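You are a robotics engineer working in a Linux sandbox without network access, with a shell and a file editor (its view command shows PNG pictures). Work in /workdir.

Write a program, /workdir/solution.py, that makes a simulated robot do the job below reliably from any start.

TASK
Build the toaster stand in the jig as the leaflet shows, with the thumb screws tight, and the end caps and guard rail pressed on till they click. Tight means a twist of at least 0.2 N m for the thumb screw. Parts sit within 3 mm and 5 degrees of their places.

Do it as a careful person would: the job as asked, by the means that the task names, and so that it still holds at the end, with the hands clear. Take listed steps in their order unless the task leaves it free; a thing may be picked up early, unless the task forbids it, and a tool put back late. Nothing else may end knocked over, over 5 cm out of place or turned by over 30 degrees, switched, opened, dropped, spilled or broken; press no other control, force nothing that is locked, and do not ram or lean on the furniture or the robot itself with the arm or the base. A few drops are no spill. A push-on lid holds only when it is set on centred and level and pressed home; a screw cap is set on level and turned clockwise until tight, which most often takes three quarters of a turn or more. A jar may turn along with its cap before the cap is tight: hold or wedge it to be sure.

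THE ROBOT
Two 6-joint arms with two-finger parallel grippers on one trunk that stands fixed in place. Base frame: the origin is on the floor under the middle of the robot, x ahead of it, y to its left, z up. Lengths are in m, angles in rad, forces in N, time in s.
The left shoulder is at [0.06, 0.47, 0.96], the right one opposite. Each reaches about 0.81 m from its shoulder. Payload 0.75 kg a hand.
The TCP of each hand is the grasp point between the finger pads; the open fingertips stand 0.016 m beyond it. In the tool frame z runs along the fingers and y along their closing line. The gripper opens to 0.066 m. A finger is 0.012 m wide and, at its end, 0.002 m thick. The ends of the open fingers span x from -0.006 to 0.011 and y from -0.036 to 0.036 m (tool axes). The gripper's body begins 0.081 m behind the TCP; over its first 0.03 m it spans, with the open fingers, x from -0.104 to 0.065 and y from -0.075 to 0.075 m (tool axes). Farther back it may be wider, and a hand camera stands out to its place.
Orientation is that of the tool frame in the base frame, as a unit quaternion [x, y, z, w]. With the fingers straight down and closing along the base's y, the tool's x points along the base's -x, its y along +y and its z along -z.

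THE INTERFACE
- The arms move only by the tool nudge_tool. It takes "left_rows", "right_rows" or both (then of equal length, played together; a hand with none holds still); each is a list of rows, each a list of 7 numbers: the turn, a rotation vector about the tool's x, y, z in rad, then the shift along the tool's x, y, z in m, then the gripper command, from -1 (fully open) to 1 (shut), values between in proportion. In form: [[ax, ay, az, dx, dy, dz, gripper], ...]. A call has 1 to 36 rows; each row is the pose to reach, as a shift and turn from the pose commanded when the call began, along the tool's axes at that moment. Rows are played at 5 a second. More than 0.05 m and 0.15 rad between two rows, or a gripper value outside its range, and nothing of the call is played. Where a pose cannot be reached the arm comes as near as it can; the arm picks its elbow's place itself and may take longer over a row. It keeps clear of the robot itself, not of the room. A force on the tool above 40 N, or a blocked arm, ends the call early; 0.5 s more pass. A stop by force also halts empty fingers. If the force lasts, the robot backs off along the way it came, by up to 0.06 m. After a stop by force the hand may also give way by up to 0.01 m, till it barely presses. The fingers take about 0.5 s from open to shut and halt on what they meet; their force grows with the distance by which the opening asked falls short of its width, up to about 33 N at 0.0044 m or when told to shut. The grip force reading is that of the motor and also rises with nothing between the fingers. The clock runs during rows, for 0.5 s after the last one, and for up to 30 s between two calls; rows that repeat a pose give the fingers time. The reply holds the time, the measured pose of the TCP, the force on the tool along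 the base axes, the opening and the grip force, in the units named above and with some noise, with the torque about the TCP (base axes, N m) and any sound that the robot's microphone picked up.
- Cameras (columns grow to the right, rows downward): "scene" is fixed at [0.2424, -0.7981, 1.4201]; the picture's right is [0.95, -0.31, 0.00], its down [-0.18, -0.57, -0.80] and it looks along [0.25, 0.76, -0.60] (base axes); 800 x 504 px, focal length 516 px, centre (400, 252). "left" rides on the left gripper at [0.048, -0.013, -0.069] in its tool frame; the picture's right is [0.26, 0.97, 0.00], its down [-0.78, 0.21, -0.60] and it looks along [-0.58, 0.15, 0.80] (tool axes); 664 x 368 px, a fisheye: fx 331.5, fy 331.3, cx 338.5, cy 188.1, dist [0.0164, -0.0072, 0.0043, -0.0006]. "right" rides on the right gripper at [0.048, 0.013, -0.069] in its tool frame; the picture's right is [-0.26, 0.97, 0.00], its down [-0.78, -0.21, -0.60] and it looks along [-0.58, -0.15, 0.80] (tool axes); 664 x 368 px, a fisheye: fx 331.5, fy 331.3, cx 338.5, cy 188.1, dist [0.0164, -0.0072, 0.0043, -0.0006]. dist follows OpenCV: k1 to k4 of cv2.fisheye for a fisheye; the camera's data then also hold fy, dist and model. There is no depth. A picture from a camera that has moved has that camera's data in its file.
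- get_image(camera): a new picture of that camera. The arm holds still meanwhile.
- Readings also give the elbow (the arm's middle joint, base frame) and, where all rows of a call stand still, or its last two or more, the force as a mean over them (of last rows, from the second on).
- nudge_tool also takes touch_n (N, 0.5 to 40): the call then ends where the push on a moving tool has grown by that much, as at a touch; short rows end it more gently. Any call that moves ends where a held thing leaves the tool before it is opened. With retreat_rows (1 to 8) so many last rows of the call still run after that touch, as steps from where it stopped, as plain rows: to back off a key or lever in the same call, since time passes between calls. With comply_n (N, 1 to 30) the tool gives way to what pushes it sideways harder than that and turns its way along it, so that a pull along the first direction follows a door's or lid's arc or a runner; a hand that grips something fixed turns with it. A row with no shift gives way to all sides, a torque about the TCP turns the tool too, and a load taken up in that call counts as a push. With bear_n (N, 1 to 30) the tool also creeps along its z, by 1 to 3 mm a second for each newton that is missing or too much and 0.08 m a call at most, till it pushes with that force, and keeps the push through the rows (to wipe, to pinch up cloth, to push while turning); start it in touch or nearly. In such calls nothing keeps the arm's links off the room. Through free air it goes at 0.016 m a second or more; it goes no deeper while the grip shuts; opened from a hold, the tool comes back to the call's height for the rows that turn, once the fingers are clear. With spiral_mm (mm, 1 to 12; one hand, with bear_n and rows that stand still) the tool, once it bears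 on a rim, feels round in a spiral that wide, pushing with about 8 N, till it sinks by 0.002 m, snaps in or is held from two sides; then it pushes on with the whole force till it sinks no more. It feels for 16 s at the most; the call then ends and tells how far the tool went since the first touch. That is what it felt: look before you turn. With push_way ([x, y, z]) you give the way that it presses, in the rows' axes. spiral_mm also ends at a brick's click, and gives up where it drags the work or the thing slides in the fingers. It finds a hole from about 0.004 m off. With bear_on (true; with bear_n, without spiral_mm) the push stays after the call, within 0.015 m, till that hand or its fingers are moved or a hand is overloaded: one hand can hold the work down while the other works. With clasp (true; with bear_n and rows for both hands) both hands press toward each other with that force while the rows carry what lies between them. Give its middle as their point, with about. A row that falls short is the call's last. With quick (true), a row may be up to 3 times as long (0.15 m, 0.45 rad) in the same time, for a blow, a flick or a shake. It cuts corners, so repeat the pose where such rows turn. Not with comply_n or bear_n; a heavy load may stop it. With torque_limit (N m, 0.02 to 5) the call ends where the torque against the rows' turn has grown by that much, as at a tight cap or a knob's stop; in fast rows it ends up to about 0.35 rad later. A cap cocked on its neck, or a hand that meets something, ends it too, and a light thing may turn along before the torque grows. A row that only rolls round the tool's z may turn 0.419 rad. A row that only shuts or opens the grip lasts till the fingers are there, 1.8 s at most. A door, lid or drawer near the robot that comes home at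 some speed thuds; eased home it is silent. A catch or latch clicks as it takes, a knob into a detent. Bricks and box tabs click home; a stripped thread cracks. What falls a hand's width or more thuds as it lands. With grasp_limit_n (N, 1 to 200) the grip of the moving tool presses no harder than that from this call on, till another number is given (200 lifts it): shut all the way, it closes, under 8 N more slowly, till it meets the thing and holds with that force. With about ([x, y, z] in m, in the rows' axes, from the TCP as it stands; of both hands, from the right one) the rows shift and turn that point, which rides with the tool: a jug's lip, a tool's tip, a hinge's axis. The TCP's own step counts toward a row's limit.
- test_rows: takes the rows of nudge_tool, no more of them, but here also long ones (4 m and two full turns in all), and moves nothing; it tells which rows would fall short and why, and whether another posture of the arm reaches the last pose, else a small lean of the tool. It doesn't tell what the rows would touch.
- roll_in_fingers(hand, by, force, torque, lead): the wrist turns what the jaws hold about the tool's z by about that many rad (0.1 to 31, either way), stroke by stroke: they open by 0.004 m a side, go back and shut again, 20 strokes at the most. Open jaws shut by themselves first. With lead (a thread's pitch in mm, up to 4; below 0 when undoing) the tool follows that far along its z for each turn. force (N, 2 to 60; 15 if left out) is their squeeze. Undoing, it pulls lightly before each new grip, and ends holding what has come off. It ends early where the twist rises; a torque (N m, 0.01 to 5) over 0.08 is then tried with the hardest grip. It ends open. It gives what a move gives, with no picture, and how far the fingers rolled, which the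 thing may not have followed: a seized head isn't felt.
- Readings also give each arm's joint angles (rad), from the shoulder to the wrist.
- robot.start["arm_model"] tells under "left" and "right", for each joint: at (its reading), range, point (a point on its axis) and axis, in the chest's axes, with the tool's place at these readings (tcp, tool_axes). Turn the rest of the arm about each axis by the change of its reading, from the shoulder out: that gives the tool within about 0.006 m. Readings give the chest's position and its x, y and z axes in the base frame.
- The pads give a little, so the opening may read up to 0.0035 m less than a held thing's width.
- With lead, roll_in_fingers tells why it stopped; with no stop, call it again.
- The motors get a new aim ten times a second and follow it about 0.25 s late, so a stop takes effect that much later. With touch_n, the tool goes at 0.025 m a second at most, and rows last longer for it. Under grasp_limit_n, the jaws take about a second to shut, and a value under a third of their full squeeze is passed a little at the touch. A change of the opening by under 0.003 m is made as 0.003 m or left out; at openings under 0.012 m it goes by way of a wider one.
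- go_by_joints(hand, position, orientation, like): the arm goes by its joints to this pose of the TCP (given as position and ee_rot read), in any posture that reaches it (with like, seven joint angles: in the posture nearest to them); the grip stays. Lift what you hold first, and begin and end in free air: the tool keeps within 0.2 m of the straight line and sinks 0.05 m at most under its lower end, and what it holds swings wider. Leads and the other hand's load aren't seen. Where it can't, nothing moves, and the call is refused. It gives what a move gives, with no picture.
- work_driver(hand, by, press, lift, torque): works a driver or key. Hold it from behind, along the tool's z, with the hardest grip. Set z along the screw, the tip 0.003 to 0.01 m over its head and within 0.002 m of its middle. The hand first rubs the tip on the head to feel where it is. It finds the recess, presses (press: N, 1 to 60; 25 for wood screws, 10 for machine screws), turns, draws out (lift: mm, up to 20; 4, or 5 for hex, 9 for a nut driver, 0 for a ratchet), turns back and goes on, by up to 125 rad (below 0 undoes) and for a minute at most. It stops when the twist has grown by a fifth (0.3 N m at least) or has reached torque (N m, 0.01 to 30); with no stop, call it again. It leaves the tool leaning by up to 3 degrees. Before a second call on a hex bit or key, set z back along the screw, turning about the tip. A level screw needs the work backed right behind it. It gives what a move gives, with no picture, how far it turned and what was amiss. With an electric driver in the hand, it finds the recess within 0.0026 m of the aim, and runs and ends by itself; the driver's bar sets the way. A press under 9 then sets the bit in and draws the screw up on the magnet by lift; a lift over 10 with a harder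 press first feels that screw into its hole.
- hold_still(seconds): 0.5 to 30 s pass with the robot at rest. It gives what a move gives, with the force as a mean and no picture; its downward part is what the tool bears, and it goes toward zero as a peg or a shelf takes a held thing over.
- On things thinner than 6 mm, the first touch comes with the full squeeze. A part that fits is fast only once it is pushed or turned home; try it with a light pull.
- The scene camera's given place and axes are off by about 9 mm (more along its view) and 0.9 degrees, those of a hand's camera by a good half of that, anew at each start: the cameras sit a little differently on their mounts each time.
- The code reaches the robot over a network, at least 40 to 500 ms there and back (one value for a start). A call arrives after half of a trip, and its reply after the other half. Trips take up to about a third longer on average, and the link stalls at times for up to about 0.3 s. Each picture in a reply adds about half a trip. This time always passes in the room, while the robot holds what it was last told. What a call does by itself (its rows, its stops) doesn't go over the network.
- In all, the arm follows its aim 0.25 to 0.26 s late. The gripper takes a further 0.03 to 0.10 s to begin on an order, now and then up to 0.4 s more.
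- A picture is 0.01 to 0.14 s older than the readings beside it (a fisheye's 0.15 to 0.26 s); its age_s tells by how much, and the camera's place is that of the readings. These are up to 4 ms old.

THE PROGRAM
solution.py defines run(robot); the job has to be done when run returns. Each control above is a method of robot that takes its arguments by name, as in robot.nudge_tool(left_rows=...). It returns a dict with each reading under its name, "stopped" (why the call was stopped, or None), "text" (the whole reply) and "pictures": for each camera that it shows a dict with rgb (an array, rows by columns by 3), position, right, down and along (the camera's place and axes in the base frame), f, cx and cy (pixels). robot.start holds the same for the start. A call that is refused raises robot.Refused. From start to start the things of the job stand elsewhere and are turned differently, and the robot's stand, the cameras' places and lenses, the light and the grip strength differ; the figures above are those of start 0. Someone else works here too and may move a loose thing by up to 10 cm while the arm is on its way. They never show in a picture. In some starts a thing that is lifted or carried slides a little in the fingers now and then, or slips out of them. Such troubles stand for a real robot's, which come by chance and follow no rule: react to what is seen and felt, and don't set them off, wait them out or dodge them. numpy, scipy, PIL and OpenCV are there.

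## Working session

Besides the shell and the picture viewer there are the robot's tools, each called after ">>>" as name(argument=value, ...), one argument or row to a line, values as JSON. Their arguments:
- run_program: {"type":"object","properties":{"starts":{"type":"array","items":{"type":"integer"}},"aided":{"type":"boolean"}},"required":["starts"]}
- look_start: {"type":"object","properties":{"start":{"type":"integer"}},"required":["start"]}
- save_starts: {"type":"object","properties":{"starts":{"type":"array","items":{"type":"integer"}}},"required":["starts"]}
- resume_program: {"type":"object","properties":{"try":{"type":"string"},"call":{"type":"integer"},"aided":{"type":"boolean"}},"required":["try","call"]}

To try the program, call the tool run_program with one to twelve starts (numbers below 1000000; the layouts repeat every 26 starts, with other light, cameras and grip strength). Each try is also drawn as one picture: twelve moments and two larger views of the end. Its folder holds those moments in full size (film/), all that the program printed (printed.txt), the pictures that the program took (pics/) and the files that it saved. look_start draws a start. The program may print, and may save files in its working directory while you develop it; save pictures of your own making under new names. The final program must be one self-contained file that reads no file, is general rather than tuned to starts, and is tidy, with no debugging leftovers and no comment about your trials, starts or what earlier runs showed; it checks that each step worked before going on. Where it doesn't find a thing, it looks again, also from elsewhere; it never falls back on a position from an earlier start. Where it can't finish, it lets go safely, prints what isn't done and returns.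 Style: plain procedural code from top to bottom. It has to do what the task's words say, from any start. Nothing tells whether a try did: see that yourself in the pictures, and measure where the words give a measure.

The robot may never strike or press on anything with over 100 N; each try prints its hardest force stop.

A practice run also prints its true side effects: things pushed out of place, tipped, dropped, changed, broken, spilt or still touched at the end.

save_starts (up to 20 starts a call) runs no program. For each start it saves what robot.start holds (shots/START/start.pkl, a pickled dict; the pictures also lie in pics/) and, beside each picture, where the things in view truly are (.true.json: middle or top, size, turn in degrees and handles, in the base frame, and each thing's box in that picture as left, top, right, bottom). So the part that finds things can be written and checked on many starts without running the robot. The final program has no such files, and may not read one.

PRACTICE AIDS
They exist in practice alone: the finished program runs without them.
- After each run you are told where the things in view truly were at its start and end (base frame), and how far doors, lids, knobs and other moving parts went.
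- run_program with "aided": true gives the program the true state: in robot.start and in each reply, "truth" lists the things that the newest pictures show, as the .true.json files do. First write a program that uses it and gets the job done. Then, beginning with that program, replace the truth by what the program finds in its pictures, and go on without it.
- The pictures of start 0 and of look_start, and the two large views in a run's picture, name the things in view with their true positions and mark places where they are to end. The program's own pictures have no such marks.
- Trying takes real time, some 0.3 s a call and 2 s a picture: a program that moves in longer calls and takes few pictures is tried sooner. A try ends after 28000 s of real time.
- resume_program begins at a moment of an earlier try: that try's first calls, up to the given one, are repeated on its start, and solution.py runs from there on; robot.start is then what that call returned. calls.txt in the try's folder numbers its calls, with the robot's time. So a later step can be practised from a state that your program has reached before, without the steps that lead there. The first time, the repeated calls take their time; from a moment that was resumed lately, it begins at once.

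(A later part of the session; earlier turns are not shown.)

```bash
cd /workdir; cat src/z_job.py; cat devx.py
```

```text
# ---------------------------------------------------------------- the job

EASY_REACH = {"left": 0.775, "right": 0.762}
LARGE = ((("shelf", "frame"), 0.22), (("frame tray", "shelf tray", "small tray"), 0.07), (("brace", "rail"), 0.08))


def first_look():
    """Find the jig in the pictures of the start, or else in new ones; gives it and the pictures."""
    views = [picture_of(camera, world.robot.start) for camera in ("scene", *HANDS)]
    for view in views[1:]:
        measure_fingers(view)
    world.walls = [(shape([box(700, 0, 450, 900, 0, 1000 * TABLE + 230, "plain")]), np.eye(4))]
    for step in range(4):
        if jig_from(views) is not None:
            jig = add_thing("jig", jig_from(views), size_of((0.02, 0.02, 4), (20, 20, 0.1)))
            for view in views:
                take_sockets(view, jig)
            return jig, views
        for arm in world.arms.values():
            views += views_of(arm, (0.55, -0.15 * step * arm.sign, TABLE), 1, 0.35, 0.5, fit=False)
            park(arm)
        views.append(picture_of("scene"))
    raise Trouble("the jig is not to be seen")


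def find_large(jig, views, fresh):
    """Get to know the arms' errors from the jig in fresh pictures, and find the large things in all of them."""
    shown = [take_sockets(view, jig) for view in fresh]
    for view in [fresh[k] for k in np.argsort(shown)[::-1] if shown[k]] + fresh:
        measure_things(view, world.things)
    x, y, _ = jig.pose[:3, 3]
    for kinds, top in LARGE * 2:
        search_in(kinds, views, (0.22, y - 0.62, TABLE + 0.002), (x + 0.17, y + 0.62, TABLE + top), 0.005)


def find_small(jig, views):
    middle = jig.pose[:3, 3]
    search_in(["small tray"], views, middle + (-0.35, -0.25, 0.002), middle + (-0.06, 0.25, 0.07), 0.005)
    for kinds in (("cap", "screw"), ("hook",)):
        search_in(kinds, views, middle + (-0.33, -0.25, 0.002), middle + (-0.06, 0.25, 0.09), 0.0025)


def survey():
    """Look the table over, first from high above, and find the parts and their trays."""
    jig, _ = first_look()
    J, wide, close = jig.pose.copy(), [], []
    leaflet = (shape([box(300, 0, 140, 260, 0, 330, "plain")]), J)
    world.walls = [leaflet, (shape([box(0, 0, 400, 900, 0, 230, "plain")]), J)]
    park(world.arms["left"])
    for _ in range(3):
        fresh = []
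        for arm in reversed(world.arms.values()):
            for spot, count in (((-0.03, 0, 0.02), 2), ((-0.09, -0.36 * arm.sign, 0.06), 3)):
                fresh += views_of(arm, carry(J, spot), count, 0.3, 0.42, wide, 50 * DEG, fit=False)
            park(arm)
        fresh.append(picture_of("scene"))
        wide += fresh
        find_large(jig, wide, fresh)
        if not missing(kind for kinds, _ in LARGE for kind in kinds):
            break
    world.walls = [leaflet, (shape([box(-200, 0, 100, 220, 0, 65, "plain")]), J)]
    for _ in range(2):
        for arm in reversed(world.arms.values()):
            close += views_of(arm, carry(J, (-0.2, -0.09 * arm.sign, 0.02)), 3, 0.19, 0.26, close, 55 * DEG)
            park(arm)
        find_small(jig, close + wide[:10])
        if not missing(SMALL):
            break
    world.walls = [leaflet]


def seek_round(kind, spot, count):
    """Look round a spot, on the shelf if that is there and on the table, for the missing things of a kind."""
    known, small, views, walls = len(things_of(kind)), kind in SMALL, [], world.walls
    reach, top, pitch = (0.15, 0.09, 0.0025) if small else (0.32, 0.24, 0.005)
    levels = [place(shelf)[2, 3] + 0.004 for shelf in things_of("shelf")
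              if shelf.done and gap_to(np.array([[*spot[:2], place(shelf)[2, 3], 0]]), shelf.form, place(shelf))[0] < 0.01]
    for level in (*levels, TABLE):
        target = np.array([*spot[:2], level + 0.02])
        if not small:
            world.walls = walls + [(shape([box(0, 0, 220, 220, -20, 1000 * np.ptp(FORMS[kind].corners[:, 2]), "plain")]), pose(target))]
        for arm in sorted(world.arms.values(), key=lambda arm: norm(arm.shoulder - target)):
            if len(views) < count and not arm.held:
                if not other_arm(arm).held:
                    park(other_arm(arm))
                views += views_of(arm, target, count - len(views), *((0.15, 0.25) if small else (0.3, 0.45)), views, 30 * DEG)
        world.walls = walls
        for view in views: snap(view)  #D
        if views:
            search_in([kind], views, target - (reach, reach, 0.018), target + (reach, reach, top), pitch)
        if len(things_of(kind)) > known:
            return True
        count += 3
    return False


def seek(kind):
    """Look for a missing thing, first where such things were lost or seemed to be, then all over the table."""
    J = place(things_of("jig")[0])
    hints = [middle_of(FORMS[kind], lost.pose) for lost in world.lost[::-1] if lost.kind == kind][:3]
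    first = hints[0] if hints else carry(J, (-0.22, 0, 0))
    steps = itertools.product((-0.22, 0, 0.2), np.arange(-3, 4) * 0.16) if kind in SMALL else [(-0.05, y) for y in (-0.35, 0, 0.35)]
    spots = sorted((carry(J, (x, y, 0)) for x, y in steps), key=lambda spot: norm((spot - first)[:2]))
    return any(seek_round(kind, spot, 4 if k < 3 else 3) for k, spot in enumerate(hints + spots))


def mount(plan):
    """Set the held part into a seat and leave it there; it stays for good unless it is only lodged."""
    arm, seat, turns, clicks = plan.last.arm, plan.to.seat, plan.to.turns, world.clicks
    thing = arm.held
    set_in(arm, seat, turns)
    for_good = plan.way != "lodge" or seat.kind == "cap" and world.clicks > clicks
    if for_good and seat.kind == "screw":
        start_thread(arm, seat)
    clicked = for_good and seat.kind in ("cap", "rail") and (world.clicks > clicks or press(arm, carry(arm.pose, PADS), (13, 20, 26, 32)))
    glide(arm, arm.pose, free=False)
    let_go(arm, arm.width + 2 * plan.last.margin, seat.base)
    seat.fast = clicked
    if clicked:
        set_place(thing, goal_of(seat, turns), slack_of(thing, goal_of(seat, turns), 0.7), seat.base)
    elif not seen_in(arm, thing, seat, turns):
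        raise Trouble("it is not in its seat")
    thing.lodged = True
    if for_good:
        note_seated(thing, seat, turns)


def note_seated(thing, seat, turns):
    seat.thing, seat.turns, seat.fast, thing.done = thing, turns, seat.fast or seat.kind not in RESTING, True
    attach(thing, seat.base)


def next_move(seats, shunned):
    """The part that is easiest to get into one of these seats, and the plan for it; a tight plan only if need be."""
    tray = seats[0].base if "tray" in seats[0].base.kind else False
    things = [arm.held for arm in world.arms.values() if arm.held]
    things = things or [each for each in things_of(seats[0].kind) if not each.done and each.parent is not tray]
    for world.boldness in (0, 0, 1, 2, 2):
        plans = [(plan_for(each, seats, shunned), each) for each in things]
        if any(plan for plan, _ in plans):
            return min([(plan, each) for plan, each in plans if plan], key=lambda pair: pair[0].cost)
    return None, None


def fit_one(seats):
    """Get one more part into one of these seats; False if that fails again and again."""
    kind, shunned, troubles, lost = seats[0].kind, [], 0, len(world.lost)
    for _ in range(60):
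        mark_point(kind)  #D
        plan, holders = None, [arm for arm in world.arms.values() if arm.held]
        try:
            if len(world.lost) > lost and not holders:
                seek_round(kind, middle_of(FORMS[kind], world.lost[-1].pose), 4)
                lost = len(world.lost)
            for thing, goal in itertools.product(things_of(kind), ways_into(seats)):
                if not thing.done and not in_hand(thing) and misfit(goal.seat, place(thing)) < 1:
                    note_seated(thing, goal.seat, min(ways_into([goal.seat]), key=lambda way: norm(way.pose - place(thing))).turns)
                    return True
            plan, thing = next_move(seats, shunned)
            trace("PLAN", *((thing.name, plan_text(thing, plan), world.boldness) if plan else ["none"]))  #D
            if not plan and holders:
                set_aside(holders[0])
                raise Trouble("it cannot be set in as it is held")
            if not plan:
                if not missing([kind]) or not seek(kind):
                    return False
                lost = len(world.lost)
            elif plan.way == "draw":
                draw_forth(thing, plan.first)
            elif plan.way == "rake":
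                rake(thing, plan)
            elif not holders:
                pick_up(thing, plan.first)
            elif plan.way == "hand over":
                pass_over(thing, plan)
            elif plan.way == "put down":
                put_down(plan.first.arm, plan.to.pose, plan.last.margin)
            else:
                mount(plan)
                if thing.done:
                    return True
        except Trouble as trouble:
            print(f"{seats[0].name if len(seats) == 1 else kind}: {trouble}")
            trace("TROUBLE", trouble)  #D
            troubles += 1
            if plan and (not holders or plan.way == "hand over"):
                shunned.append(plan.last if holders else plan.first)
            if troubles > 13:
                break
    return False


def try_thrice(name, action, *arguments):
    """Do something, up to three times if it goes wrong; False if it never works."""
    for _ in range(3):
        try:
            mark_point(action.__name__)  #D
            action(*arguments)
            return True
        except Trouble as trouble:
            print(f"{name}: {trouble}")
            trace("TROUBLE", trouble)  #D
    return False


def fasten(seat):
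    return seat.fast or try_thrice(seat.name, tighten if seat.kind == "screw" else press_on_top, seat)


def draw_shelf():
    if missing(["shelf"]) and not seek("shelf"):
        raise Trouble("it is not to be seen")
    shelf = things_of("shelf")[0]
    for world.boldness in range(3):
        plan = drawing_plan(shelf, [place(shelf), drawn_forth(place(shelf))])
        if plan:
            trace("PLAN", plan_text(shelf, plan), world.boldness)  #D
            return draw_forth(shelf, plan.first)


def clear_the_way():
    """Move what the frames would bar the way to: the shelf is drawn forth, a stray brace goes back onto its tray."""
    try_thrice("shelf", draw_shelf)
    J, braces = place(things_of("jig")[0]), things_of("brace")
    for brace, tray in itertools.product(braces, things_of("frame tray")):
        if brace.parent is None and (abs(carry(inverse(J), place(brace)[:3, 3])[:2]) < (0.17, 0.205)).all():
            places = [seat("brace", "place in the tray", tray, at) for at in TRAY_PLACES["brace"][2]]
            fit_one([max(places, key=lambda each: min(abs(goal_of(each) - place(other))[1, 3] for other in things_of("brace")))])
            for other in things_of("brace"):
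                other.done = other.lodged = False


def bring_within_reach(seats):
    """If a seat is too far for either arm, draw the jig nearer; gives the socket that was held and where it stood."""
    def way_from(seat, arm):
        return (true_shoulder(arm) - goal_of(seat)[:3, 3]) * (1, 1, 0)

    def lack(seat, arm):
        return norm(way_from(seat, arm)) - EASY_REACH[arm.name]

    jig, left, right = things_of("jig")[0], world.arms["left"], world.arms["right"]
    far = max(seats, key=lambda seat: min(lack(seat, left), lack(seat, right)))
    arm = min(left, right, key=lambda arm: lack(far, arm))
    socket = np.array([-POST_X, FRAME_Y if arm is left else -FRAME_Y, 30]) * MM
    home = carry(jig.pose, socket)
    if lack(far, arm) > 0.004:
        way = unit(unit(way_from(far, arm)) + unit(jig.pose[:3, :3] @ socket * (1, 1, 0)))
        try_thrice("jig", slide_jig, socket, home + way * min(1.1 * lack(far, arm) + 0.004, 0.046))
    return socket, home


def build():
    """Take the steps of the leaflet in their order, as far as they succeed."""
    jig, held = things_of("jig")[0], None
    for kind in DEPTHS:
        if not any(seat.kind == kind for seat in world.seats):
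            world.seats += seats_for(kind)
        seats = [seat for seat in world.seats if seat.kind == kind]
        if kind == "cap" and not all(seat.thing for seat in seats):
            held = bring_within_reach(seats)
        for _ in seats:
            free = [seat for seat in seats if not seat.thing]
            if free and not fit_one(free if kind == "hook" else free[:1]):
                return False
            if not all(fasten(seat) for seat in seats if seat.thing):
                return False
        if held and norm(carry(jig.pose, held[0]) - held[1]) > 0.02:
            try_thrice("jig", slide_jig, *held)
    return True


def inspect():
    """Look the finished stand over; a seat whose part is not in it counts as free again."""
    shelf, views = mounted("shelf")[0], []
    for arm in world.arms.values():
        views += views_of(arm, carry(place(shelf), (POCKET_X * MM, -0.05 * arm.sign, 0)), 1, 0.2, 0.3, lowest=20 * DEG)
        park(arm)
    for seat in world.seats:
        thing = seat.thing
        if any(belies(view, thing) for view in views) and not any(shows(view, thing) for view in views):
            arm = min(world.arms.values(), key=lambda arm: norm(arm.shoulder - place(thing)[:3, 3]))
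            if seat.kind == "hook" and not seen_in(arm, thing, seat, seat.turns):
                seat.thing, seat.fast, thing.done = None, False, False
    return all(seat.thing for seat in world.seats)


def stand_clear():
    for arm in world.arms.values():
        try:
            if arm.held:
                set_aside(arm)
            park(arm)
        except Trouble as trouble:
            print(f"{arm.name} hand: {trouble}")


def report():
    undone = [seat.name + (" (not fast)" if seat.thing else "") for seat in world.seats if not (seat.thing and seat.fast)]
    undone += [f"{kind} step" for kind in DEPTHS if not any(seat.kind == kind for seat in world.seats)]
    print("Not done: " + ", ".join(undone) if undone else "The toaster stand is built.")


def run(robot):
    set_up(robot)
    try:
        survey()
        clear_the_way()
        for _ in range(3):
            if not build() or inspect():
                break
    except Trouble as trouble:
        print(trouble)
    stand_clear()
    report()
# dev helpers, exec'd after final.py
import pickle,time,sys,json
np.set_printoptions(precision=3,suppress=True,linewidth=200)
class Rec:
    def __init__(s,robot,out='calls.pkl'):
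        s.r=robot;s.start=robot.start;s.Refused=robot.Refused;s.f=open(out,'wb');s.n=0;s.truth=robot.start.get('truth');s.put(('start',{},dict(robot.start)))
    def put(s,x): pickle.dump(x,s.f);s.f.flush()
    def __getattr__(s,k):
        def f(**kw):
            s.n+=1;Rec.beat=time.time()
            r=getattr(s.r,k)(**kw);s.put((k,kw,dict(r)));s.last=r;Rec.beat=time.time()
            if r.get('stopped') or 'heard' in r.get('text',''): trace('!!',k,r.get('stopped'),[l for l in r['text'].split('\n') if 'heard' in l])
            if r.get('truth'): s.truth=r['truth']
            return r
        return f
def load_calls(run):
    f=open(run if run.endswith('pkl') else f'/workdir/runs/{run}/calls.pkl','rb');out=[]
    while True:
        try: out.append(pickle.load(f))
        except EOFError: return out
def notes(r): return [l for l in r['text'].split('\n') if not any(k in l for k in('_position','_ee_rot','force:','_torque','_opening','angles','_elbow','chest','time:','allow'))]
def rz(a): return turn(Z*a*DEG)
def tool(az=0,tilt=0,roll=0): return rz(az)@turn(-Y*tilt*DEG)@np.diag([-1.,1,-1])@rz(-roll)
def truth_things(truth):
    ts=truth['things'] if isinstance(truth,dict) else truth
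    return ts
def shots_truth(s):
    out={}
    for c in ('scene','left','right'):
        for t in json.load(open(f'/workdir/shots/{s%26}/pics/000_{c}.true.json'))['things']: out[(t['name'],tuple(t['centre']))]=t
    return sorted(out.values(),key=lambda t:(t['name'],t['centre'][1]))
def init_truth(ts,small=True):
    sp=size_of((.05,.05,.5),(.5,.5,.2));tr=size_of((.05,.05,1),(3,3,.1))
    by=lambda n:[t for t in ts if t['name']==n]
    t=by('assembly jig')[0];jig=add_thing('jig',pose((*t['centre'][:2],.74),rz(t['yaw']%180-90)),size_of((.01,.01,.3),(.3,.3,.05)))
    fs=sorted(by('side frame'),key=lambda t:-t['centre'][1])
    add_thing('frame tray',pose((*fs[0]['centre'][:2],.74),rz(fs[0]['yaw']-90)),tr)
    for t in fs: add_thing('frame',pose((*t['centre'][:2],.7484),rz(t['yaw']-90))@pose((0,-.009,0)),size_of(.5,(.5,.5,.2)))
    for t in by('cross brace'): add_thing('brace',pose(t['centre'],rz(t['yaw'])),size_of((.3,.3+t['tilt'],.5),.5))
    t=by('steel shelf')[0];add_thing('shelf tray',pose((*t['centre'][:2],.74),rz(t['yaw'])),tr)
    add_thing('shelf',pose((*t['centre'][:2],.7605),rz(t['yaw']+90))@pose((.0065,0,0)),sp)
    for t in by('guard rail'): add_thing('rail',pose((*t['centre'][:2],.7485),rz(t['yaw'])),size_of(1,.5))
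    c=by('end cap')+by('thumb screw')
    tray=add_thing('small tray',jig.pose@pose((-.242,0,0)),size_of((.05,.05,3),(10,15,.1)))
    if small:
        for t in by('utensil hook'):
            if t['tilt']<5: add_thing('hook',pose(t['centre'],rz(t['yaw']+90))@pose((.014,0,.015)),size_of(2,1))
        for t in by('thumb screw'):
            if t['tilt']<5: add_thing('screw',pose(t['centre'])@pose((0,0,-.0075)),size_of(1,1))
        for t in by('end cap'):
            if t['tilt']<5: add_thing('cap',pose(t['centre'],rz(t['yaw']+90))@pose((0,0,-.0095)),size_of(1,1))
    world.walls=[(shape([box(300,0,140,260,0,330,'plain')]),jig.pose.copy())]
def overlay(view,things=None,sc=1.4,hands=False,text=''):
    im=np.ascontiguousarray((255*(view.rgb[:,:,::-1]/255.)**.7).astype(np.uint8));im=cv2.resize(im,None,fx=sc,fy=sc,interpolation=cv2.INTER_CUBIC)
    hul=thing_hulls()
    L=[outline(view,t.form,place(t),hul,view.hulls,5) for t in (things or world.things)]
    if view.camera in world.arms: L+=[outline(view,FINGER_LINES[s],finger_place(world.arms[view.camera],s),spacing=6) for s in SIDES]
    for l in L:
        for u,r in zip(l.pixels,l.rim): cv2.circle(im,(int((u[0]+.5)*sc*4-2),int((u[1]+.5)*sc*4-2)),3,(0,255,0) if r else (0,0,255),-1,cv2.LINE_AA,2)
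    if hands:
        for a in world.arms.values():
            if a.name!=view.camera:
                for b in arm_balls(a,true_links(a),a.opening):
                    u=pixels_of(view,b[:3]);d=b[:3]-view.pose[:3,3]
                    if d@view.pose[:3,2]>.02: cv2.circle(im,(int(u[0]*sc),int(u[1]*sc)),int(b[3]/norm(d)*view.focal[0]*sc),(255,128,0),1,cv2.LINE_AA)
    cv2.putText(im,text,(5,20),0,.6,(255,0,255),2)
    return im
def sheet(ims,out='/workdir/v/c.png',cols=2):
    ims=[cv2.resize(i,(int(ims[0].shape[0]*i.shape[1]/i.shape[0]),ims[0].shape[0])) if i.shape!=ims[0].shape else i for i in ims];w=max(i.shape[1] for i in ims)
    ims=[np.pad(i,((0,0),(0,w-i.shape[1]),(0,0))) for i in ims]
    while len(ims)%cols: ims.append(ims[0]*0)
    cv2.imwrite(out,np.vstack([np.hstack(ims[i:i+cols]) for i in range(0,len(ims),cols)]))
def errs(a):
    e=a.errors;return f'off {e[:6]/DEG} give {e[6:12]/DEG} shift {e[12:15]/MM} drift {e[15:18]/DEG} {e[18:]/MM}'
def which_start():
    import os,re
    return int(re.search(r'start(\d+)',os.getcwd()).group(1))

def watchdog(seconds,idle=240):
    import threading,faulthandler
    t0=time.time()
    def w():
        while True:
            time.sleep(2)
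            if time.time()-t0>seconds or time.time()-Rec.beat>idle:
                print('WATCHDOG',time.time()-t0,flush=True);faulthandler.dump_traceback(file=sys.__stderr__);os._exit(3)
    Rec.beat=time.time();threading.Thread(target=w,daemon=True).start()

# ---- logging, snapshots, checkpoints
import os
def _f(x):
    if isinstance(x,(float,np.floating)): return '%.2f'%x if abs(x)<10 else '%.1f'%x
    if isinstance(x,np.ndarray): return '['+' '.join('%.1f'%v for v in x.ravel())+']'
    if isinstance(x,(tuple,list)): return '('+' '.join(map(_f,x))+')'
    return str(x)
T0=time.time();LOG=None
def trace(*a):
    global LOG
    if LOG is None: LOG=open('log.txt','w')
    r=world.robot;LOG.write('%d %.0f/%.0f %s\n'%(getattr(r,'n',0),time.time()-T0,time.process_time(),' '.join(map(_f,a))));LOG.flush()
def snap(view):
    n=getattr(world.robot,'n',0);os.makedirs('snap',exist_ok=True)
    cv2.imwrite('snap/%d.jpg'%n,overlay(view,text=str(n)),[cv2.IMWRITE_JPEG_QUALITY,88]);return ''
def in_hand_text(arm):
    t=arm.held;G=inverse(t.pose)
    if not hasattr(t,'G0') or t.G0[0] is not arm: t.G0=(arm,t.pose.copy())
    s=step_at(t.G0[1][:3,3],np.array([.003,0,.006]))@step_between(t.G0[1],t.pose);return _f(np.r_[s[:3]/DEG,s[3:]/MM])+' op %.1f'%(arm.opening/MM)
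def grip_text(g,P):
    T=P@g.tool;z=T[:3,2];return '%s t%.0f az%.0f m%.0f %s'%(g.arm.name[0],np.arccos(-z[2])/DEG,np.arctan2(z[1],z[0])/DEG,g.margin/MM,np.round(g.tool[:3,3]/MM).astype(int))
def plan_text(th,p):
    return '%s %.2f %s -> %s %s'%(p.way,p.cost,grip_text(p.first,place(th)),grip_text(p.last,p.to.pose),getattr(getattr(p.to,'seat',None),'name',''))
def _forms(): return {**{('F',k):v for k,v in FORMS.items()},('R',):world.robot}
def mark_point(label=''):
    r=world.robot
    if not isinstance(r,Rec): return
    ids={id(v):k for k,v in _forms().items()}
    class P(pickle.Pickler):
        def persistent_id(s,o): return ids.get(id(o))
    os.makedirs('ck',exist_ok=True);rd=world.reading;world.reading={k:v for k,v in rd.items() if k!='pictures'}
    with open('ck/%d.pkl'%r.n,'wb') as f: P(f).dump(vars(world))
    trace('CK',label)
def resume(robot,run,call):
    fs=_forms();fs[('R',)]=robot
    class U(pickle.Unpickler):
        def persistent_load(s,k): return fs[tuple(k)]
    vars(world).update(U(open(f'/workdir/runs/{run}/ck/{call}.pkl','rb')).load())
    if robot is not None: robot.n=call
def DEBUG(kind,e,good): trace('find',kind,'*' if good else '-',middle_of(FORMS[kind],e.pose)*1000,'tilt',np.arccos(e.pose[2,2])/DEG,'fit',e.fit,'hue',e.hue,'n',e.count)

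def rd(arm,label=''):
    r=world.reading;n=arm.name
    trace(label,'p',arm.pose[:3,3]*1000,'F',np.array(r.get(n+'_mean force',r[n+'_force'])),'T*10',np.array(r[n+'_wrist_torque'])*10,'op',arm.opening*1000,'ff',r[n+'_finger_force'],'lag',(arm.aim-arm.q)*1000)
def dev_build(kinds):
    for kind in kinds:
        if not any(seat.kind == kind for seat in world.seats): world.seats += seats_for(kind)
        skip=[];seats=[s for s in world.seats if s.kind==kind]
        for _ in range(COUNTS[kind]+1):
            for s in seats:
                if s.thing and s.name not in skip:
                    trace('DONE',s.name,fasten(s));skip.append(s.name)
            free=[s for s in seats if not s.thing and s.name not in skip]
            if not free: break
            if not fit_one(free if kind=='hook' else free[:1]):
                trace('FAILED',free[0].name);print('FAILED',free[0].name);skip.append(free[0].name)
                for arm in world.arms.values():
                    if arm.held:
                        try: set_aside(arm)
                        except Trouble as t:
                            trace('set aside',t)
                            if arm.held: return
                if kind in('frame','shelf'): return
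                if kind=='hook': break
    return True
```

```bash
cd /workdir; cat src/l_hands.py
```

```text
# ---------------------------------------------------------------- keeping track

PADS = np.array([0.003, 0, 0.008])


def landmarks():
    return [thing for thing in world.things if thing.kind not in SMALL and not in_hand(thing)]


def look_at(camera, *things, but=None):
    """Take a picture and fit the large things and these to it; gives the view."""
    return look(camera, [*(other for other in landmarks() if not any(other is thing for thing in (*things, but))), *things])


def watch(arm, thing, points, before, close=False):
    """A picture of some points of a thing from a new side, in a list that is empty if the hand finds no way to one."""
    near, far = (0.1, 0.22) if close or thing.kind in SMALL else (0.2, 0.38)
    eyes = [view.pose[:3, 3] for view in before]
    if arm.held or not (go_to_see(arm, points, near, far, eyes, 10 * DEG) or go_to_see(arm, points, far, 2 * far, eyes, 10 * DEG)):
        return []
    return [look_at(arm.name, but=thing)]


def take_views(thing, views):
    for view in views:
        measure_things(view, [thing])
        trace("view", view.camera, view.fits[thing.name], snap(view))  #D
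    take_reading(world.reading)


def doubt_between(thing, other, points):
    """How unsure the places of some of a thing's points are, sideways, as seen from another body."""
    T, rates = place(thing), rates_between(thing, other)
    sideways = [(step_at(T[:3, 3], point) @ rates)[3:5] for point in carry(T, points)]
    return max(np.sqrt(np.linalg.eigvalsh(J @ world.spread @ J.T)[-1]) for J in sideways)


def unsettle_stand():
    for thing in landmarks():
        if thing.done or thing.kind == "jig":
            unsettle(thing, 0.1, 0.4)


def slip_of(thing, turn_deg, shift_mm):
    """The spread of a held thing that may have turned about the closing line and slid between the pads."""
    tool = place(thing.parent)
    M = step_at(carry(tool, PADS), place(thing)[:3, 3]) @ both(tool[:3, :3])
    pried = 2.5 if thing.kind == "shelf" else 1
    return M @ size_of(turn_deg * np.array([0.4 * pried, 1, 0.4]), shift_mm * np.array([1, 0.3, 1])) @ M.T


def see_held(arm, views=None):
    """Find how the held thing sits in the fingers; if it seems to have shifted, the other hand looks too."""
    thing, views = arm.held, views or [look_at(arm.name)]
    swings = (0, 20, -20, 45, -45, 75, -75) if thing.mass < 0.08 else (0, 10, -10, 22, -22, 34, -34, 46, -46, 60, -60)
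    for attempt in range(4):
        T, slack = place(thing), 2.5 if thing.kind in SMALL else 1.5
        best = near = fit_near(thing, views, T, slip_of(thing, slack, 1.5))
        if near.fit < 0.72 and near.count >= 12:
            starts = [turned(T, angle * DEG * arm.pose[:3, 1], carry(arm.pose, PADS)) for angle in swings[:3 + 4 * attempt]]
            far = max((fit_near(thing, views, start, slip_of(thing, 4 * slack, 4)) for start in starts), key=lambda each: each.merit)
            best = far if far.fit > near.fit + 0.1 and far.merit > near.merit else near
            trace("held far", far.fit, far.count, step_between(T, far.pose) * np.repeat([1 / DEG, 1 / MM], 3))  #D
        trace("held", near.fit, near.count, in_hand_text(arm))  #D
        if best is near and (near.fit > 0.58 or near.count < 12) or best.fit > np.clip(near.fit + 0.2, 0.5, 0.62) and len(views) > 1:
            if best is not near:
                thing.pose = inverse(arm.pose) @ best.pose
            loosen(thing, slip_of(thing, slack, 1.5))
            return take_views(thing, views)
        for view in views[-1:]: snap(view)  #D
        if attempt < 3:
            views = views + watch(other_arm(arm), thing, carry(arm.pose, PADS), views)
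    if thing.kind in SMALL:
        set_aside(arm)
    raise Trouble("it has shifted in the fingers")


# ---------------------------------------------------------------- taking and leaving

def go_to(arm, T):
    """Travel to a pose; if the other arm is in the way, it makes room."""
    q, other = readings_for(arm, T), other_arm(arm)
    if leeway(q) < -0.08:
        raise Trouble("it is out of reach")
    if not other.held and gap_between(arm, q) < FAR:
        park(other)
    wide = ((0.036, 800), (0.029, 2000)) if load_of(arm) > HEAVY else ()
    if not travel(arm, q, (*wide, (0.025, 400), (0.019, 1200), (0.013, 1200))):
        if not other.held:
            park(other)
        if not travel(arm, q, ((0.013, 1200), (0.008, 2400))):
            raise Trouble("there is no way there")


def approach(arm, target, back, tolerance):
    """Bring the pads to a pose, or to some way before it, along the fingers."""
    return bring(arm, backed(target, back), [PADS], target[:3, 2], tolerance, 3)


def close_on(thing, grip):
    """Go for a thing and shut the fingers on it."""
    arm, opening = grip.arm, grip.width + 2 * grip.margin
    arm.grip = grip_for(opening)
    go_to(arm, backed(place(thing) @ grip.tool, BACK_OFF))
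    if in_hand(thing):
        loosen(thing, slip_of(thing, 1.5, 1.5))
    else:
        unsettle(thing, 1.5 if thing.kind in SMALL else 0.4, 1.5)
    for back, tolerance in ((0.02, 1.5 * MM), (0, 1.2 * MM)):
        view = look_at(arm.name, thing)
        trace("before", thing.name, view.fits[thing.name], snap(view))  #D
        if belies(view, thing):
            trouble = "it is not where it was"
            break
        if not approach(arm, place(thing) @ grip.tool, back, tolerance):
            trouble = "the fingers have met something"
            break
    else:
        set_grip(arm, 1.0)
        arm.width, arm.grip_cost, trouble = grip.width, grip.cost, "the fingers have missed it"
        trace("shut", arm.opening / MM, "of", grip.width / MM)  #D
        if max(grip.width - 4.5 * MM, 0.3 * grip.width) < arm.opening < grip.width + 1.6 * MM:
            return
        set_grip(arm, grip_for(max(opening, arm.opening + 0.006)))
    glide(arm, backed(place(thing) @ grip.tool, BACK_OFF))
    if not in_hand(thing) and thing.kind != "jig":
        forget(thing)
    raise Trouble(trouble)


def note_held(arm, thing, grip):
    """The fingers have drawn the thing between them."""
    attach(thing, arm)
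    arm.held, arm.borne, wanted = thing, 1.0, inverse(grip.tool)
    loosen(thing, slip_of(thing, 1.5, 1))
    step = step_at(thing.pose[:3, 3], PADS) @ step_between(thing.pose, wanted)
    rates = np.zeros((3, len(world.spread)))
    rates[:, thing.slot] = step_at(thing.pose[:3, 3], PADS)[[0, 2, 4]]
    world.spread[thing.slot, thing.slot] += np.diag([step[0], 0, step[2], 0, step[4], 0]) ** 2
    learn(rates, step[[0, 2, 4]], np.diag([1.5 * DEG, 1.5 * DEG, 0.5 * MM]) ** 2)
    thing.G0 = (arm, thing.pose.copy())  #D


def let_go(arm, opening, parent=None, spread=None):
    """Open the fingers and back off along them."""
    thing = arm.held
    if thing:
        attach(thing, parent)
        loosen(thing, size_of(1.5, 1.5) if spread is None else spread, middle_of(thing.form, place(thing)))
    arm.held = None
    set_grip(arm, grip_for(opening))
    glide(arm, backed(arm.pose, BACK_OFF))


def wiggle(arm, start, target, radius, twist=0.0):
    """Go from one pose to another in a widening and narrowing spiral."""
    step, shares = step_between(start, target), np.linspace(0, 1, 24)
    sizes, angles = np.sin((0.25 + 0.75 * shares) * np.pi), 23 * shares * np.pi / 4
    poses = [moved(start, share * step + size * np.array([0, 0, twist * np.sin(0.6 * a), radius * np.cos(a), radius * np.sin(a), 0]))
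             for share, size, a in zip(shares, sizes, angles)]
    follow(arm, readings_for(arm, poses), free=False)


def way_out(thing):
    """The first shift that lifts a thing most freely from among the others."""
    arm, placed = in_hand(thing), obstacles([thing])
    ways = [Z, unit(0.1 * Z - arm.pose[:3, 2])] + [unit((np.cos(a), np.sin(a), rise)) for rise in (2, 0.8) for a in np.arange(8) * np.pi / 4]
    balls = np.vstack([placed_balls(place(thing), thing.form.balls), placed_balls(arm.pose, hand_balls(arm, arm.opening))])
    before = room_gap(balls[:, None], placed)
    steps = np.linspace(0.15, 1, 7) * PICK_LIFTS[thing.kind]
    rubbing = [np.maximum(np.minimum(before, 2 * MM) - room_gap((balls + np.append(way, 0) * steps[:, None, None])[:, :, None], placed),
                          0).max(1).sum() + 0.01 * (1 - way[2]) for way in ways]
    return ways[int(np.argmin(rubbing))] * PICK_LIFTS[thing.kind]


def comes_along(arm, tray, height):
    """Whether a tray has risen with the part that is being drawn out of it."""
    unsettle(tray, 0.4, 1.5)
    views, T = [look_at(arm.name)], place(tray)
    M = step_at(middle_of(arm.held.form, place(arm.held)), T[:3, 3])
    lying = fit_near(tray, views, T, slack_of(tray, T, 1))
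    risen = lying if lying.fit > 0.72 else fit_near(tray, views, raised(T, 0.8 * height), M @ size_of(250 * height, 300 * height) @ M.T)
    trace("tray", lying.fit, lying.count, risen.fit, snap(views[0]))  #D
    return risen.fit > max(lying.fit + 0.1, 0.6)


def draw_out(arm, bearer):
    """Lift the held part out of its hole; if it binds there, set it back and shake it loose."""
    thing, start, tray = arm.held, arm.pose, bearer if "tray" in bearer.kind else None
    for radius in np.array([2.5 * (thing.kind == "rail" or not tray), 2.5, 3.5, 4.5]) * MM:
        last = start
        for height in (0.011, 0.024):
            if radius:
                wiggle(arm, last, raised(start, height), radius, 1.5 * DEG)
            else:
                glide(arm, raised(start, height), speed=0.2)
            last = raised(start, height)
            if tray and comes_along(arm, tray, height):
                break
        else:
            return glide(arm, raised(start, PICK_LIFTS[thing.kind]), speed=0.25)
        glide(arm, start, speed=0.15, free=False)
    let_go(arm, arm.width + 2 * MARGINS[-1], tray)
    raise Trouble("it sticks in its tray")


def draw_forth(shelf, grip):
    """Draw the shelf along its tray to where the fingers can come straight down on its pocket."""
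    arm, tray = grip.arm, shelf.parent
    close_on(shelf, grip)
    start = shelf.home = place(shelf)
    note_held(arm, shelf, grip)
    arm.borne, hold = 0.4, inverse(shelf.pose)
    glide(arm, raised(start, 0.004) @ hold, raised(drawn_forth(start), 0.004) @ hold, speed=0.15, free=False)
    arm.borne = 0.0
    glide(arm, drawn_forth(start) @ hold, speed=0.15, free=False)
    let_go(arm, grip.width + 2 * grip.margin)
    set_place(shelf, drawn_forth(start), size_of((0.2, 0.2, 3), (4, 4, 0.4)))
    if tray:
        unsettle(tray, 0.5, 2)
    if not shows(look_at(arm.name), shelf):
        forget(shelf)
        raise Trouble("it has not come along")


def rake(thing, plan):
    """Press the tips of the shut fingers lightly on a thing and drag it along."""
    arm, shift = plan.first.arm, plan.to.pose[:3, 3] - place(thing)[:3, 3]
    arm.grip, thing.raked = 1.0, thing.raked + 1
    go_to(arm, backed(place(thing) @ plan.first.tool, BACK_OFF))
    unsettle(thing, 1.5, 1.5)
    if not belies(look_at(arm.name, thing), thing):
        T = place(thing) @ plan.first.tool
        approach(arm, raised(T, 0.003), 0, 1.5 * MM)
        glide(arm, raised(T, -0.004), shifted(raised(T, -0.004), shift), shifted(raised(T, 0.004), shift), speed=0.15, free=False)
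        glide(arm, backed(arm.pose, BACK_OFF))
        set_place(thing, shifted(place(thing), shift), size_of((1, 1, 10), (4, 4, 0.5)), thing.parent)
    arm.grip = -1.0
    forget(thing)


def slide_jig(socket, target):
    """Draw the jig along the table till one of its front sockets is at a place, in short steps and watching it."""
    jig, lead, stops = things_of("jig")[0], 0.0, 0
    plan = drawing_plan(jig, [jig.pose], grips_of("jig").tools[:, 1, 3] * socket[1] > 0)
    if not plan:
        raise Trouble("the jig's socket is out of reach")
    arm = plan.first.arm
    close_on(jig, plan.first)
    hold = inverse(jig.pose) @ arm.pose
    for _ in range(10):
        rest, before = (target - carry(jig.pose, socket)) * (1, 1, 0), arm.pose[:3, 3]
        trace("slide", rest / MM, lead / MM, yaw_of(jig.pose) / DEG)  #D
        if norm(rest) < 3.5 * MM or arm.opening < 0.02 or stops > 1:
            break
        length = min(norm(rest), 0.01) + lead
        stops += not glide(arm, shifted(jig.pose @ hold, length * unit(rest)), speed=0.15, free=False)
        went = (arm.pose[:3, 3] - before) * (1, 1, 0)
        lead, jig.pose = np.clip(length - went @ unit(rest) - 2 * MM, 0, 0.025), shifted(jig.pose, went)
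        for thing in landmarks():
            if thing.parent is None:
                unsettle(thing, *((0.3 + 120 * norm(went), 1 + 300 * norm(went)) if thing is jig else (0.3, 1.5)))
        unsettle_stand()
        for camera in ("scene", arm.name):
            look_at(camera)
    glide(arm, jig.pose @ hold, free=False)
    let_go(arm, plan.first.width + 2 * plan.first.margin)
    unsettle(jig, 0.3, 1)
    look_at(arm.name)


def tip_up(arm):
    """Raise the shelf by its pocket till it all but hangs from the fingers, then lift it."""
    tools = tipping(place(arm.held)) @ inverse(arm.held.pose)
    arm.borne = 0.5
    follow(arm, paced(arm, [arm.q, *readings_for(arm, raised(tools[1:-1], -MM))], 0.4), free=False)
    arm.borne = 1.0
    glide(arm, tools[-1], speed=0.25)


def pick_up(thing, grip):
    arm, bearer = grip.arm, thing.parent
    close_on(thing, grip)
    thing.home, loose = place(thing), lies_loose(thing)
    note_held(arm, thing, grip)
    if thing.kind == "shelf":
        tip_up(arm)
    elif loose:
        glide(arm, shifted(arm.pose, way_out(thing)), speed=0.25)
    elif bearer and (thing.lodged or thing.kind in ("rail", "screw", "hook")):
        draw_out(arm, bearer)
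    else:
        glide(arm, raised(arm.pose, PICK_LIFTS[thing.kind]), speed=0.25)
    trace("lifted", arm.opening / MM)  #D
    for other in world.things:
        if not other.done and other is not thing and norm(middle_of(other.form, place(other)) - thing.home[:3, 3]) < 0.2:
            unsettle(other, 0.3, 1.2 if other is bearer else 0.5)
    see_held(arm)


def carry_to(arm, T):
    go_to(arm, T @ inverse(arm.held.pose))


def pass_over(thing, plan):
    """Pass a thing from one hand to the other in the air."""
    giver, taker = plan.first.arm, plan.last.arm
    carry_to(giver, plan.to.pose)
    views = [look_at(giver.name)]
    if thing.kind == "shelf":
        views += watch(taker, thing, carry(place(thing), [plan.last.tool[:3, 3], thing.form.centre]), [])
    see_held(giver, views)
    grip = Record(**{**vars(plan.last), "margin": MARGINS[thing.kind in SMALL]})
    close_on(thing, grip)
    giver.held = None
    set_grip(giver, grip_for(giver.width + 2 * grip.margin))
    note_held(taker, thing, grip)
    glide(giver, backed(giver.pose, BACK_OFF))
    park(giver)
    see_held(taker)


def put_down(arm, T, margin):
    """Leave the held thing at rest in a pose."""
    thing = arm.held
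    carry_to(arm, raised(T, 0.03))
    see_held(arm)
    bring(arm, raised(T, 0.008) @ inverse(thing.pose), thing.pose[None, :3, 3], -Z, 2 * MM, 2)
    glide(arm, raised(T, -0.001) @ inverse(thing.pose), free=False)
    let_go(arm, arm.width + 2 * margin, spread=size_of(6, 3))
    thing.lodged = False
    view = look_at(arm.name, thing)
    trace("put down", view.fits[thing.name], snap(view))  #D
    if not shows(view, thing):
        forget(thing)
        raise Trouble("it has rolled away")


def set_aside(arm):
    """Be rid of the held thing: a small one is let go just over the shelf, another goes back to where it was."""
    thing, spots = arm.held, free_spots(arm.held)
    if not spots:
        way = tipping(thing.home)[::-1] if thing.kind == "shelf" else [raised(thing.home, PICK_LIFTS[thing.kind]), thing.home]
        carry_to(arm, way[0])
        glide(arm, *(T @ inverse(thing.pose) for T in way[1:]), speed=0.2, free=False)
    else:
        tools = np.tile(np.eye(4), (1500, 1, 1))
        tools[:, :3, :3] = Rotation.random(len(tools), rng=RANDOM).as_matrix()
        points = np.vstack([carry(thing.pose, thing.form.corners), PADS + 0.016 * Z])
        tools[:, :3, 3] = np.array(spots)[RANDOM.integers(len(spots), size=len(tools))] - tools[:, :3, :3] @ PADS * (1, 1, 0)
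        tools[:, 2, 3] += 0.003 - (tools[:, 2, :3] @ points.T).min(1)
        costs = reach_cost(arm, 0, tools, raised(tools, 0.03), backed(tools, BACK_OFF))
        costs += 60 * (tools @ thing.pose)[:, 2] @ np.append(thing.form.centre, 1)
        costs += 9 * (room_gap(hand_at(arm, tools, np.full(len(tools), arm.opening + 0.016)), obstacles([thing])) < 4 * MM)
        go_to(arm, raised(tools[costs.argmin()], 0.03))
        glide(arm, tools[costs.argmin()], speed=0.2, free=False)
    let_go(arm, arm.opening + 0.016)
    forget(thing)


# ---------------------------------------------------------------- fitting a part into its seat

def tips_of(kind):
    return np.multiply(TIPS[kind], MM)


def gauge(arm, seat):
    """Look, also with the other hand, until it is sure enough how the held part stands to its seat."""
    thing, other, tips = arm.held, other_arm(arm), tips_of(seat.kind)
    points = np.vstack([carry(place(thing), tips), carry(raised(goal_of(seat), DEPTHS[thing.kind]), tips)])
    views = [look_at(arm.name)]
    views += watch(other, thing, points, views)
    see_held(arm, views)
    for _ in range(2):
        trace("doubt", doubt_between(thing, seat.base, tips) / MM)  #D
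        if doubt_between(thing, seat.base, tips) > (0.8 if thing.kind in SMALL else 0.6) * MM:
            more = watch(other, thing, points, views)
            take_views(thing, more)
            views += more


def height_over(thing, goal):
    tips = tips_of(thing.kind)
    return carry(inverse(goal) @ place(thing), tips)[:, 2].mean() - tips[:, 2].mean()


def sink(arm, seat, turns):
    """Lower the held part into its seat; False if it stays on top."""
    thing, depth = arm.held, DEPTHS[seat.kind]
    goal = goal_of(seat, turns)
    tips = carry(thing.pose, tips_of(thing.kind))

    def tool_at(height):
        return raised(goal, height) @ inverse(thing.pose)

    bring(arm, tool_at(depth + 0.004), tips, -Z, 0.9 * MM, 5)
    height, lowest = depth + 0.004, seat.rest - 3 * MM
    while height > lowest:
        lower = max(height - (0.01 if height > depth else 0.008), lowest)
        glide(arm, tool_at(lower), start=tool_at(height), speed=0.15, free=False)
        height = lower
        trace("sink", height / MM, "is", height_over(thing, goal) / MM, off_target(arm, tool_at(height), tips, -Z)[0] / MM, arm.opening / MM)  #D
        for radius in (2.5 * MM, 4.5 * MM, None):
            if height_over(thing, goal) < max(height, seat.rest) + 3.5 * MM:
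                break
            if radius is None:
                return False
            wiggle(arm, tool_at(height), tool_at(height), radius, 0.3 * radius / max(np.ptp(tips, axis=0).max() / 2, 0.02))
            trace("wiggled", height_over(thing, goal) / MM)  #D
    return True


def misfit(seat, T):
    """How far a part at this pose is from its seat, where 1 is the most that may be."""
    steps = np.array([step_between(goal_of(seat, k), T) for k in range(TURNS.get(seat.kind, 1))])
    if not seat.fast:
        steps[:, 5] -= np.clip(steps[:, 5], 0, seat.rest)
    if seat.kind == "screw":
        steps[:, 2] = 0
    leaning = np.linalg.norm(steps[:, :3], axis=1) / ((12 if seat.kind in SMALL else 4.5) * DEG)
    return np.maximum(leaning, np.linalg.norm(steps[:, 3:], axis=1) / (2.8 * MM)).min()


def whereabouts(thing, seat, turns, views):
    """Where the pictures show a part: in its seat, unless another pose fits them clearly better."""
    goal, depth = raised(goal_of(seat, turns), seat.rest * (not seat.fast)), DEPTHS[seat.kind]
    best = fit_near(thing, views, goal, slack_of(thing, goal, 0.8))
    best.astray = False
    if best.fit < 0.88:
        starts = (place(thing), raised(goal, depth / 3), raised(goal, 0.8 * depth))
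        stray = max((fit_near(thing, views, T, slack_of(thing, T, 4)) for T in starts), key=lambda each: each.merit)
        stray.astray = misfit(seat, stray.pose) > 1
        trace("where", best.fit, best.count, "stray", stray.fit, stray.count, step_between(goal, stray.pose) * np.repeat([1 / DEG, 1 / MM], 3))  #D
        if stray.fit > max(best.fit + 0.06, 0.6) and stray.merit > best.merit:
            best = stray
    best.seated = best.fit > 0.58 and not best.astray
    return best


def has_gone_astray(arm, seat, turns):
    """Whether the held part is seen beside its seat; at a long one the other hand looks at the far end."""
    thing, views = arm.held, [look_at(name) for name in HANDS]
    if seat.kind in ("brace", "rail"):
        far_end = max(carry(goal_of(seat), tips_of(seat.kind)), key=lambda tip: norm(tip - arm.pose[:3, 3]))
        views += watch(other_arm(arm), thing, far_end + np.outer((0, 0.03), Z), [], close=True)
        snap(views[-1])  #D
    return whereabouts(thing, seat, turns, views).astray


def set_in(arm, seat, turns):
    """Bring the held part over its seat and lower it in."""
    thing, hover, clicks = arm.held, DEPTHS[seat.kind] + 0.012, world.clicks
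    carry_to(arm, raised(goal_of(seat, turns), hover))
    mark_point("hover")  #D
    for _ in range(3):
        gauge(arm, seat)
        sunk = sink(arm, seat, turns)
        unsettle_stand()
        if world.clicks > clicks or sunk and not has_gone_astray(arm, seat, turns):
            return
        glide(arm, raised(goal_of(seat, turns), hover) @ inverse(thing.pose), free=False)
    raise Trouble("it does not go in")


def seen_in(arm, thing, seat, turns):
    """Look whether a part that has been let go is in its seat, and from other sides if that is in doubt."""
    points = carry(goal_of(seat), np.vstack([tips_of(seat.kind), thing.form.centre]))
    views = [look_at(name, but=thing) for name in HANDS]
    for watcher in (arm, other_arm(arm), None):
        found = whereabouts(thing, seat, turns, views)
        if found.seated or not watcher:
            break
        views += watch(watcher, thing, points, views)
    if found.fit > 0.58:
        set_place(thing, found.pose, slack_of(thing, found.pose, 1), seat.base)
        take_views(thing, views)
    else:
        for view in views: snap(view)  #D
        forget(thing)
    return found.seated
```

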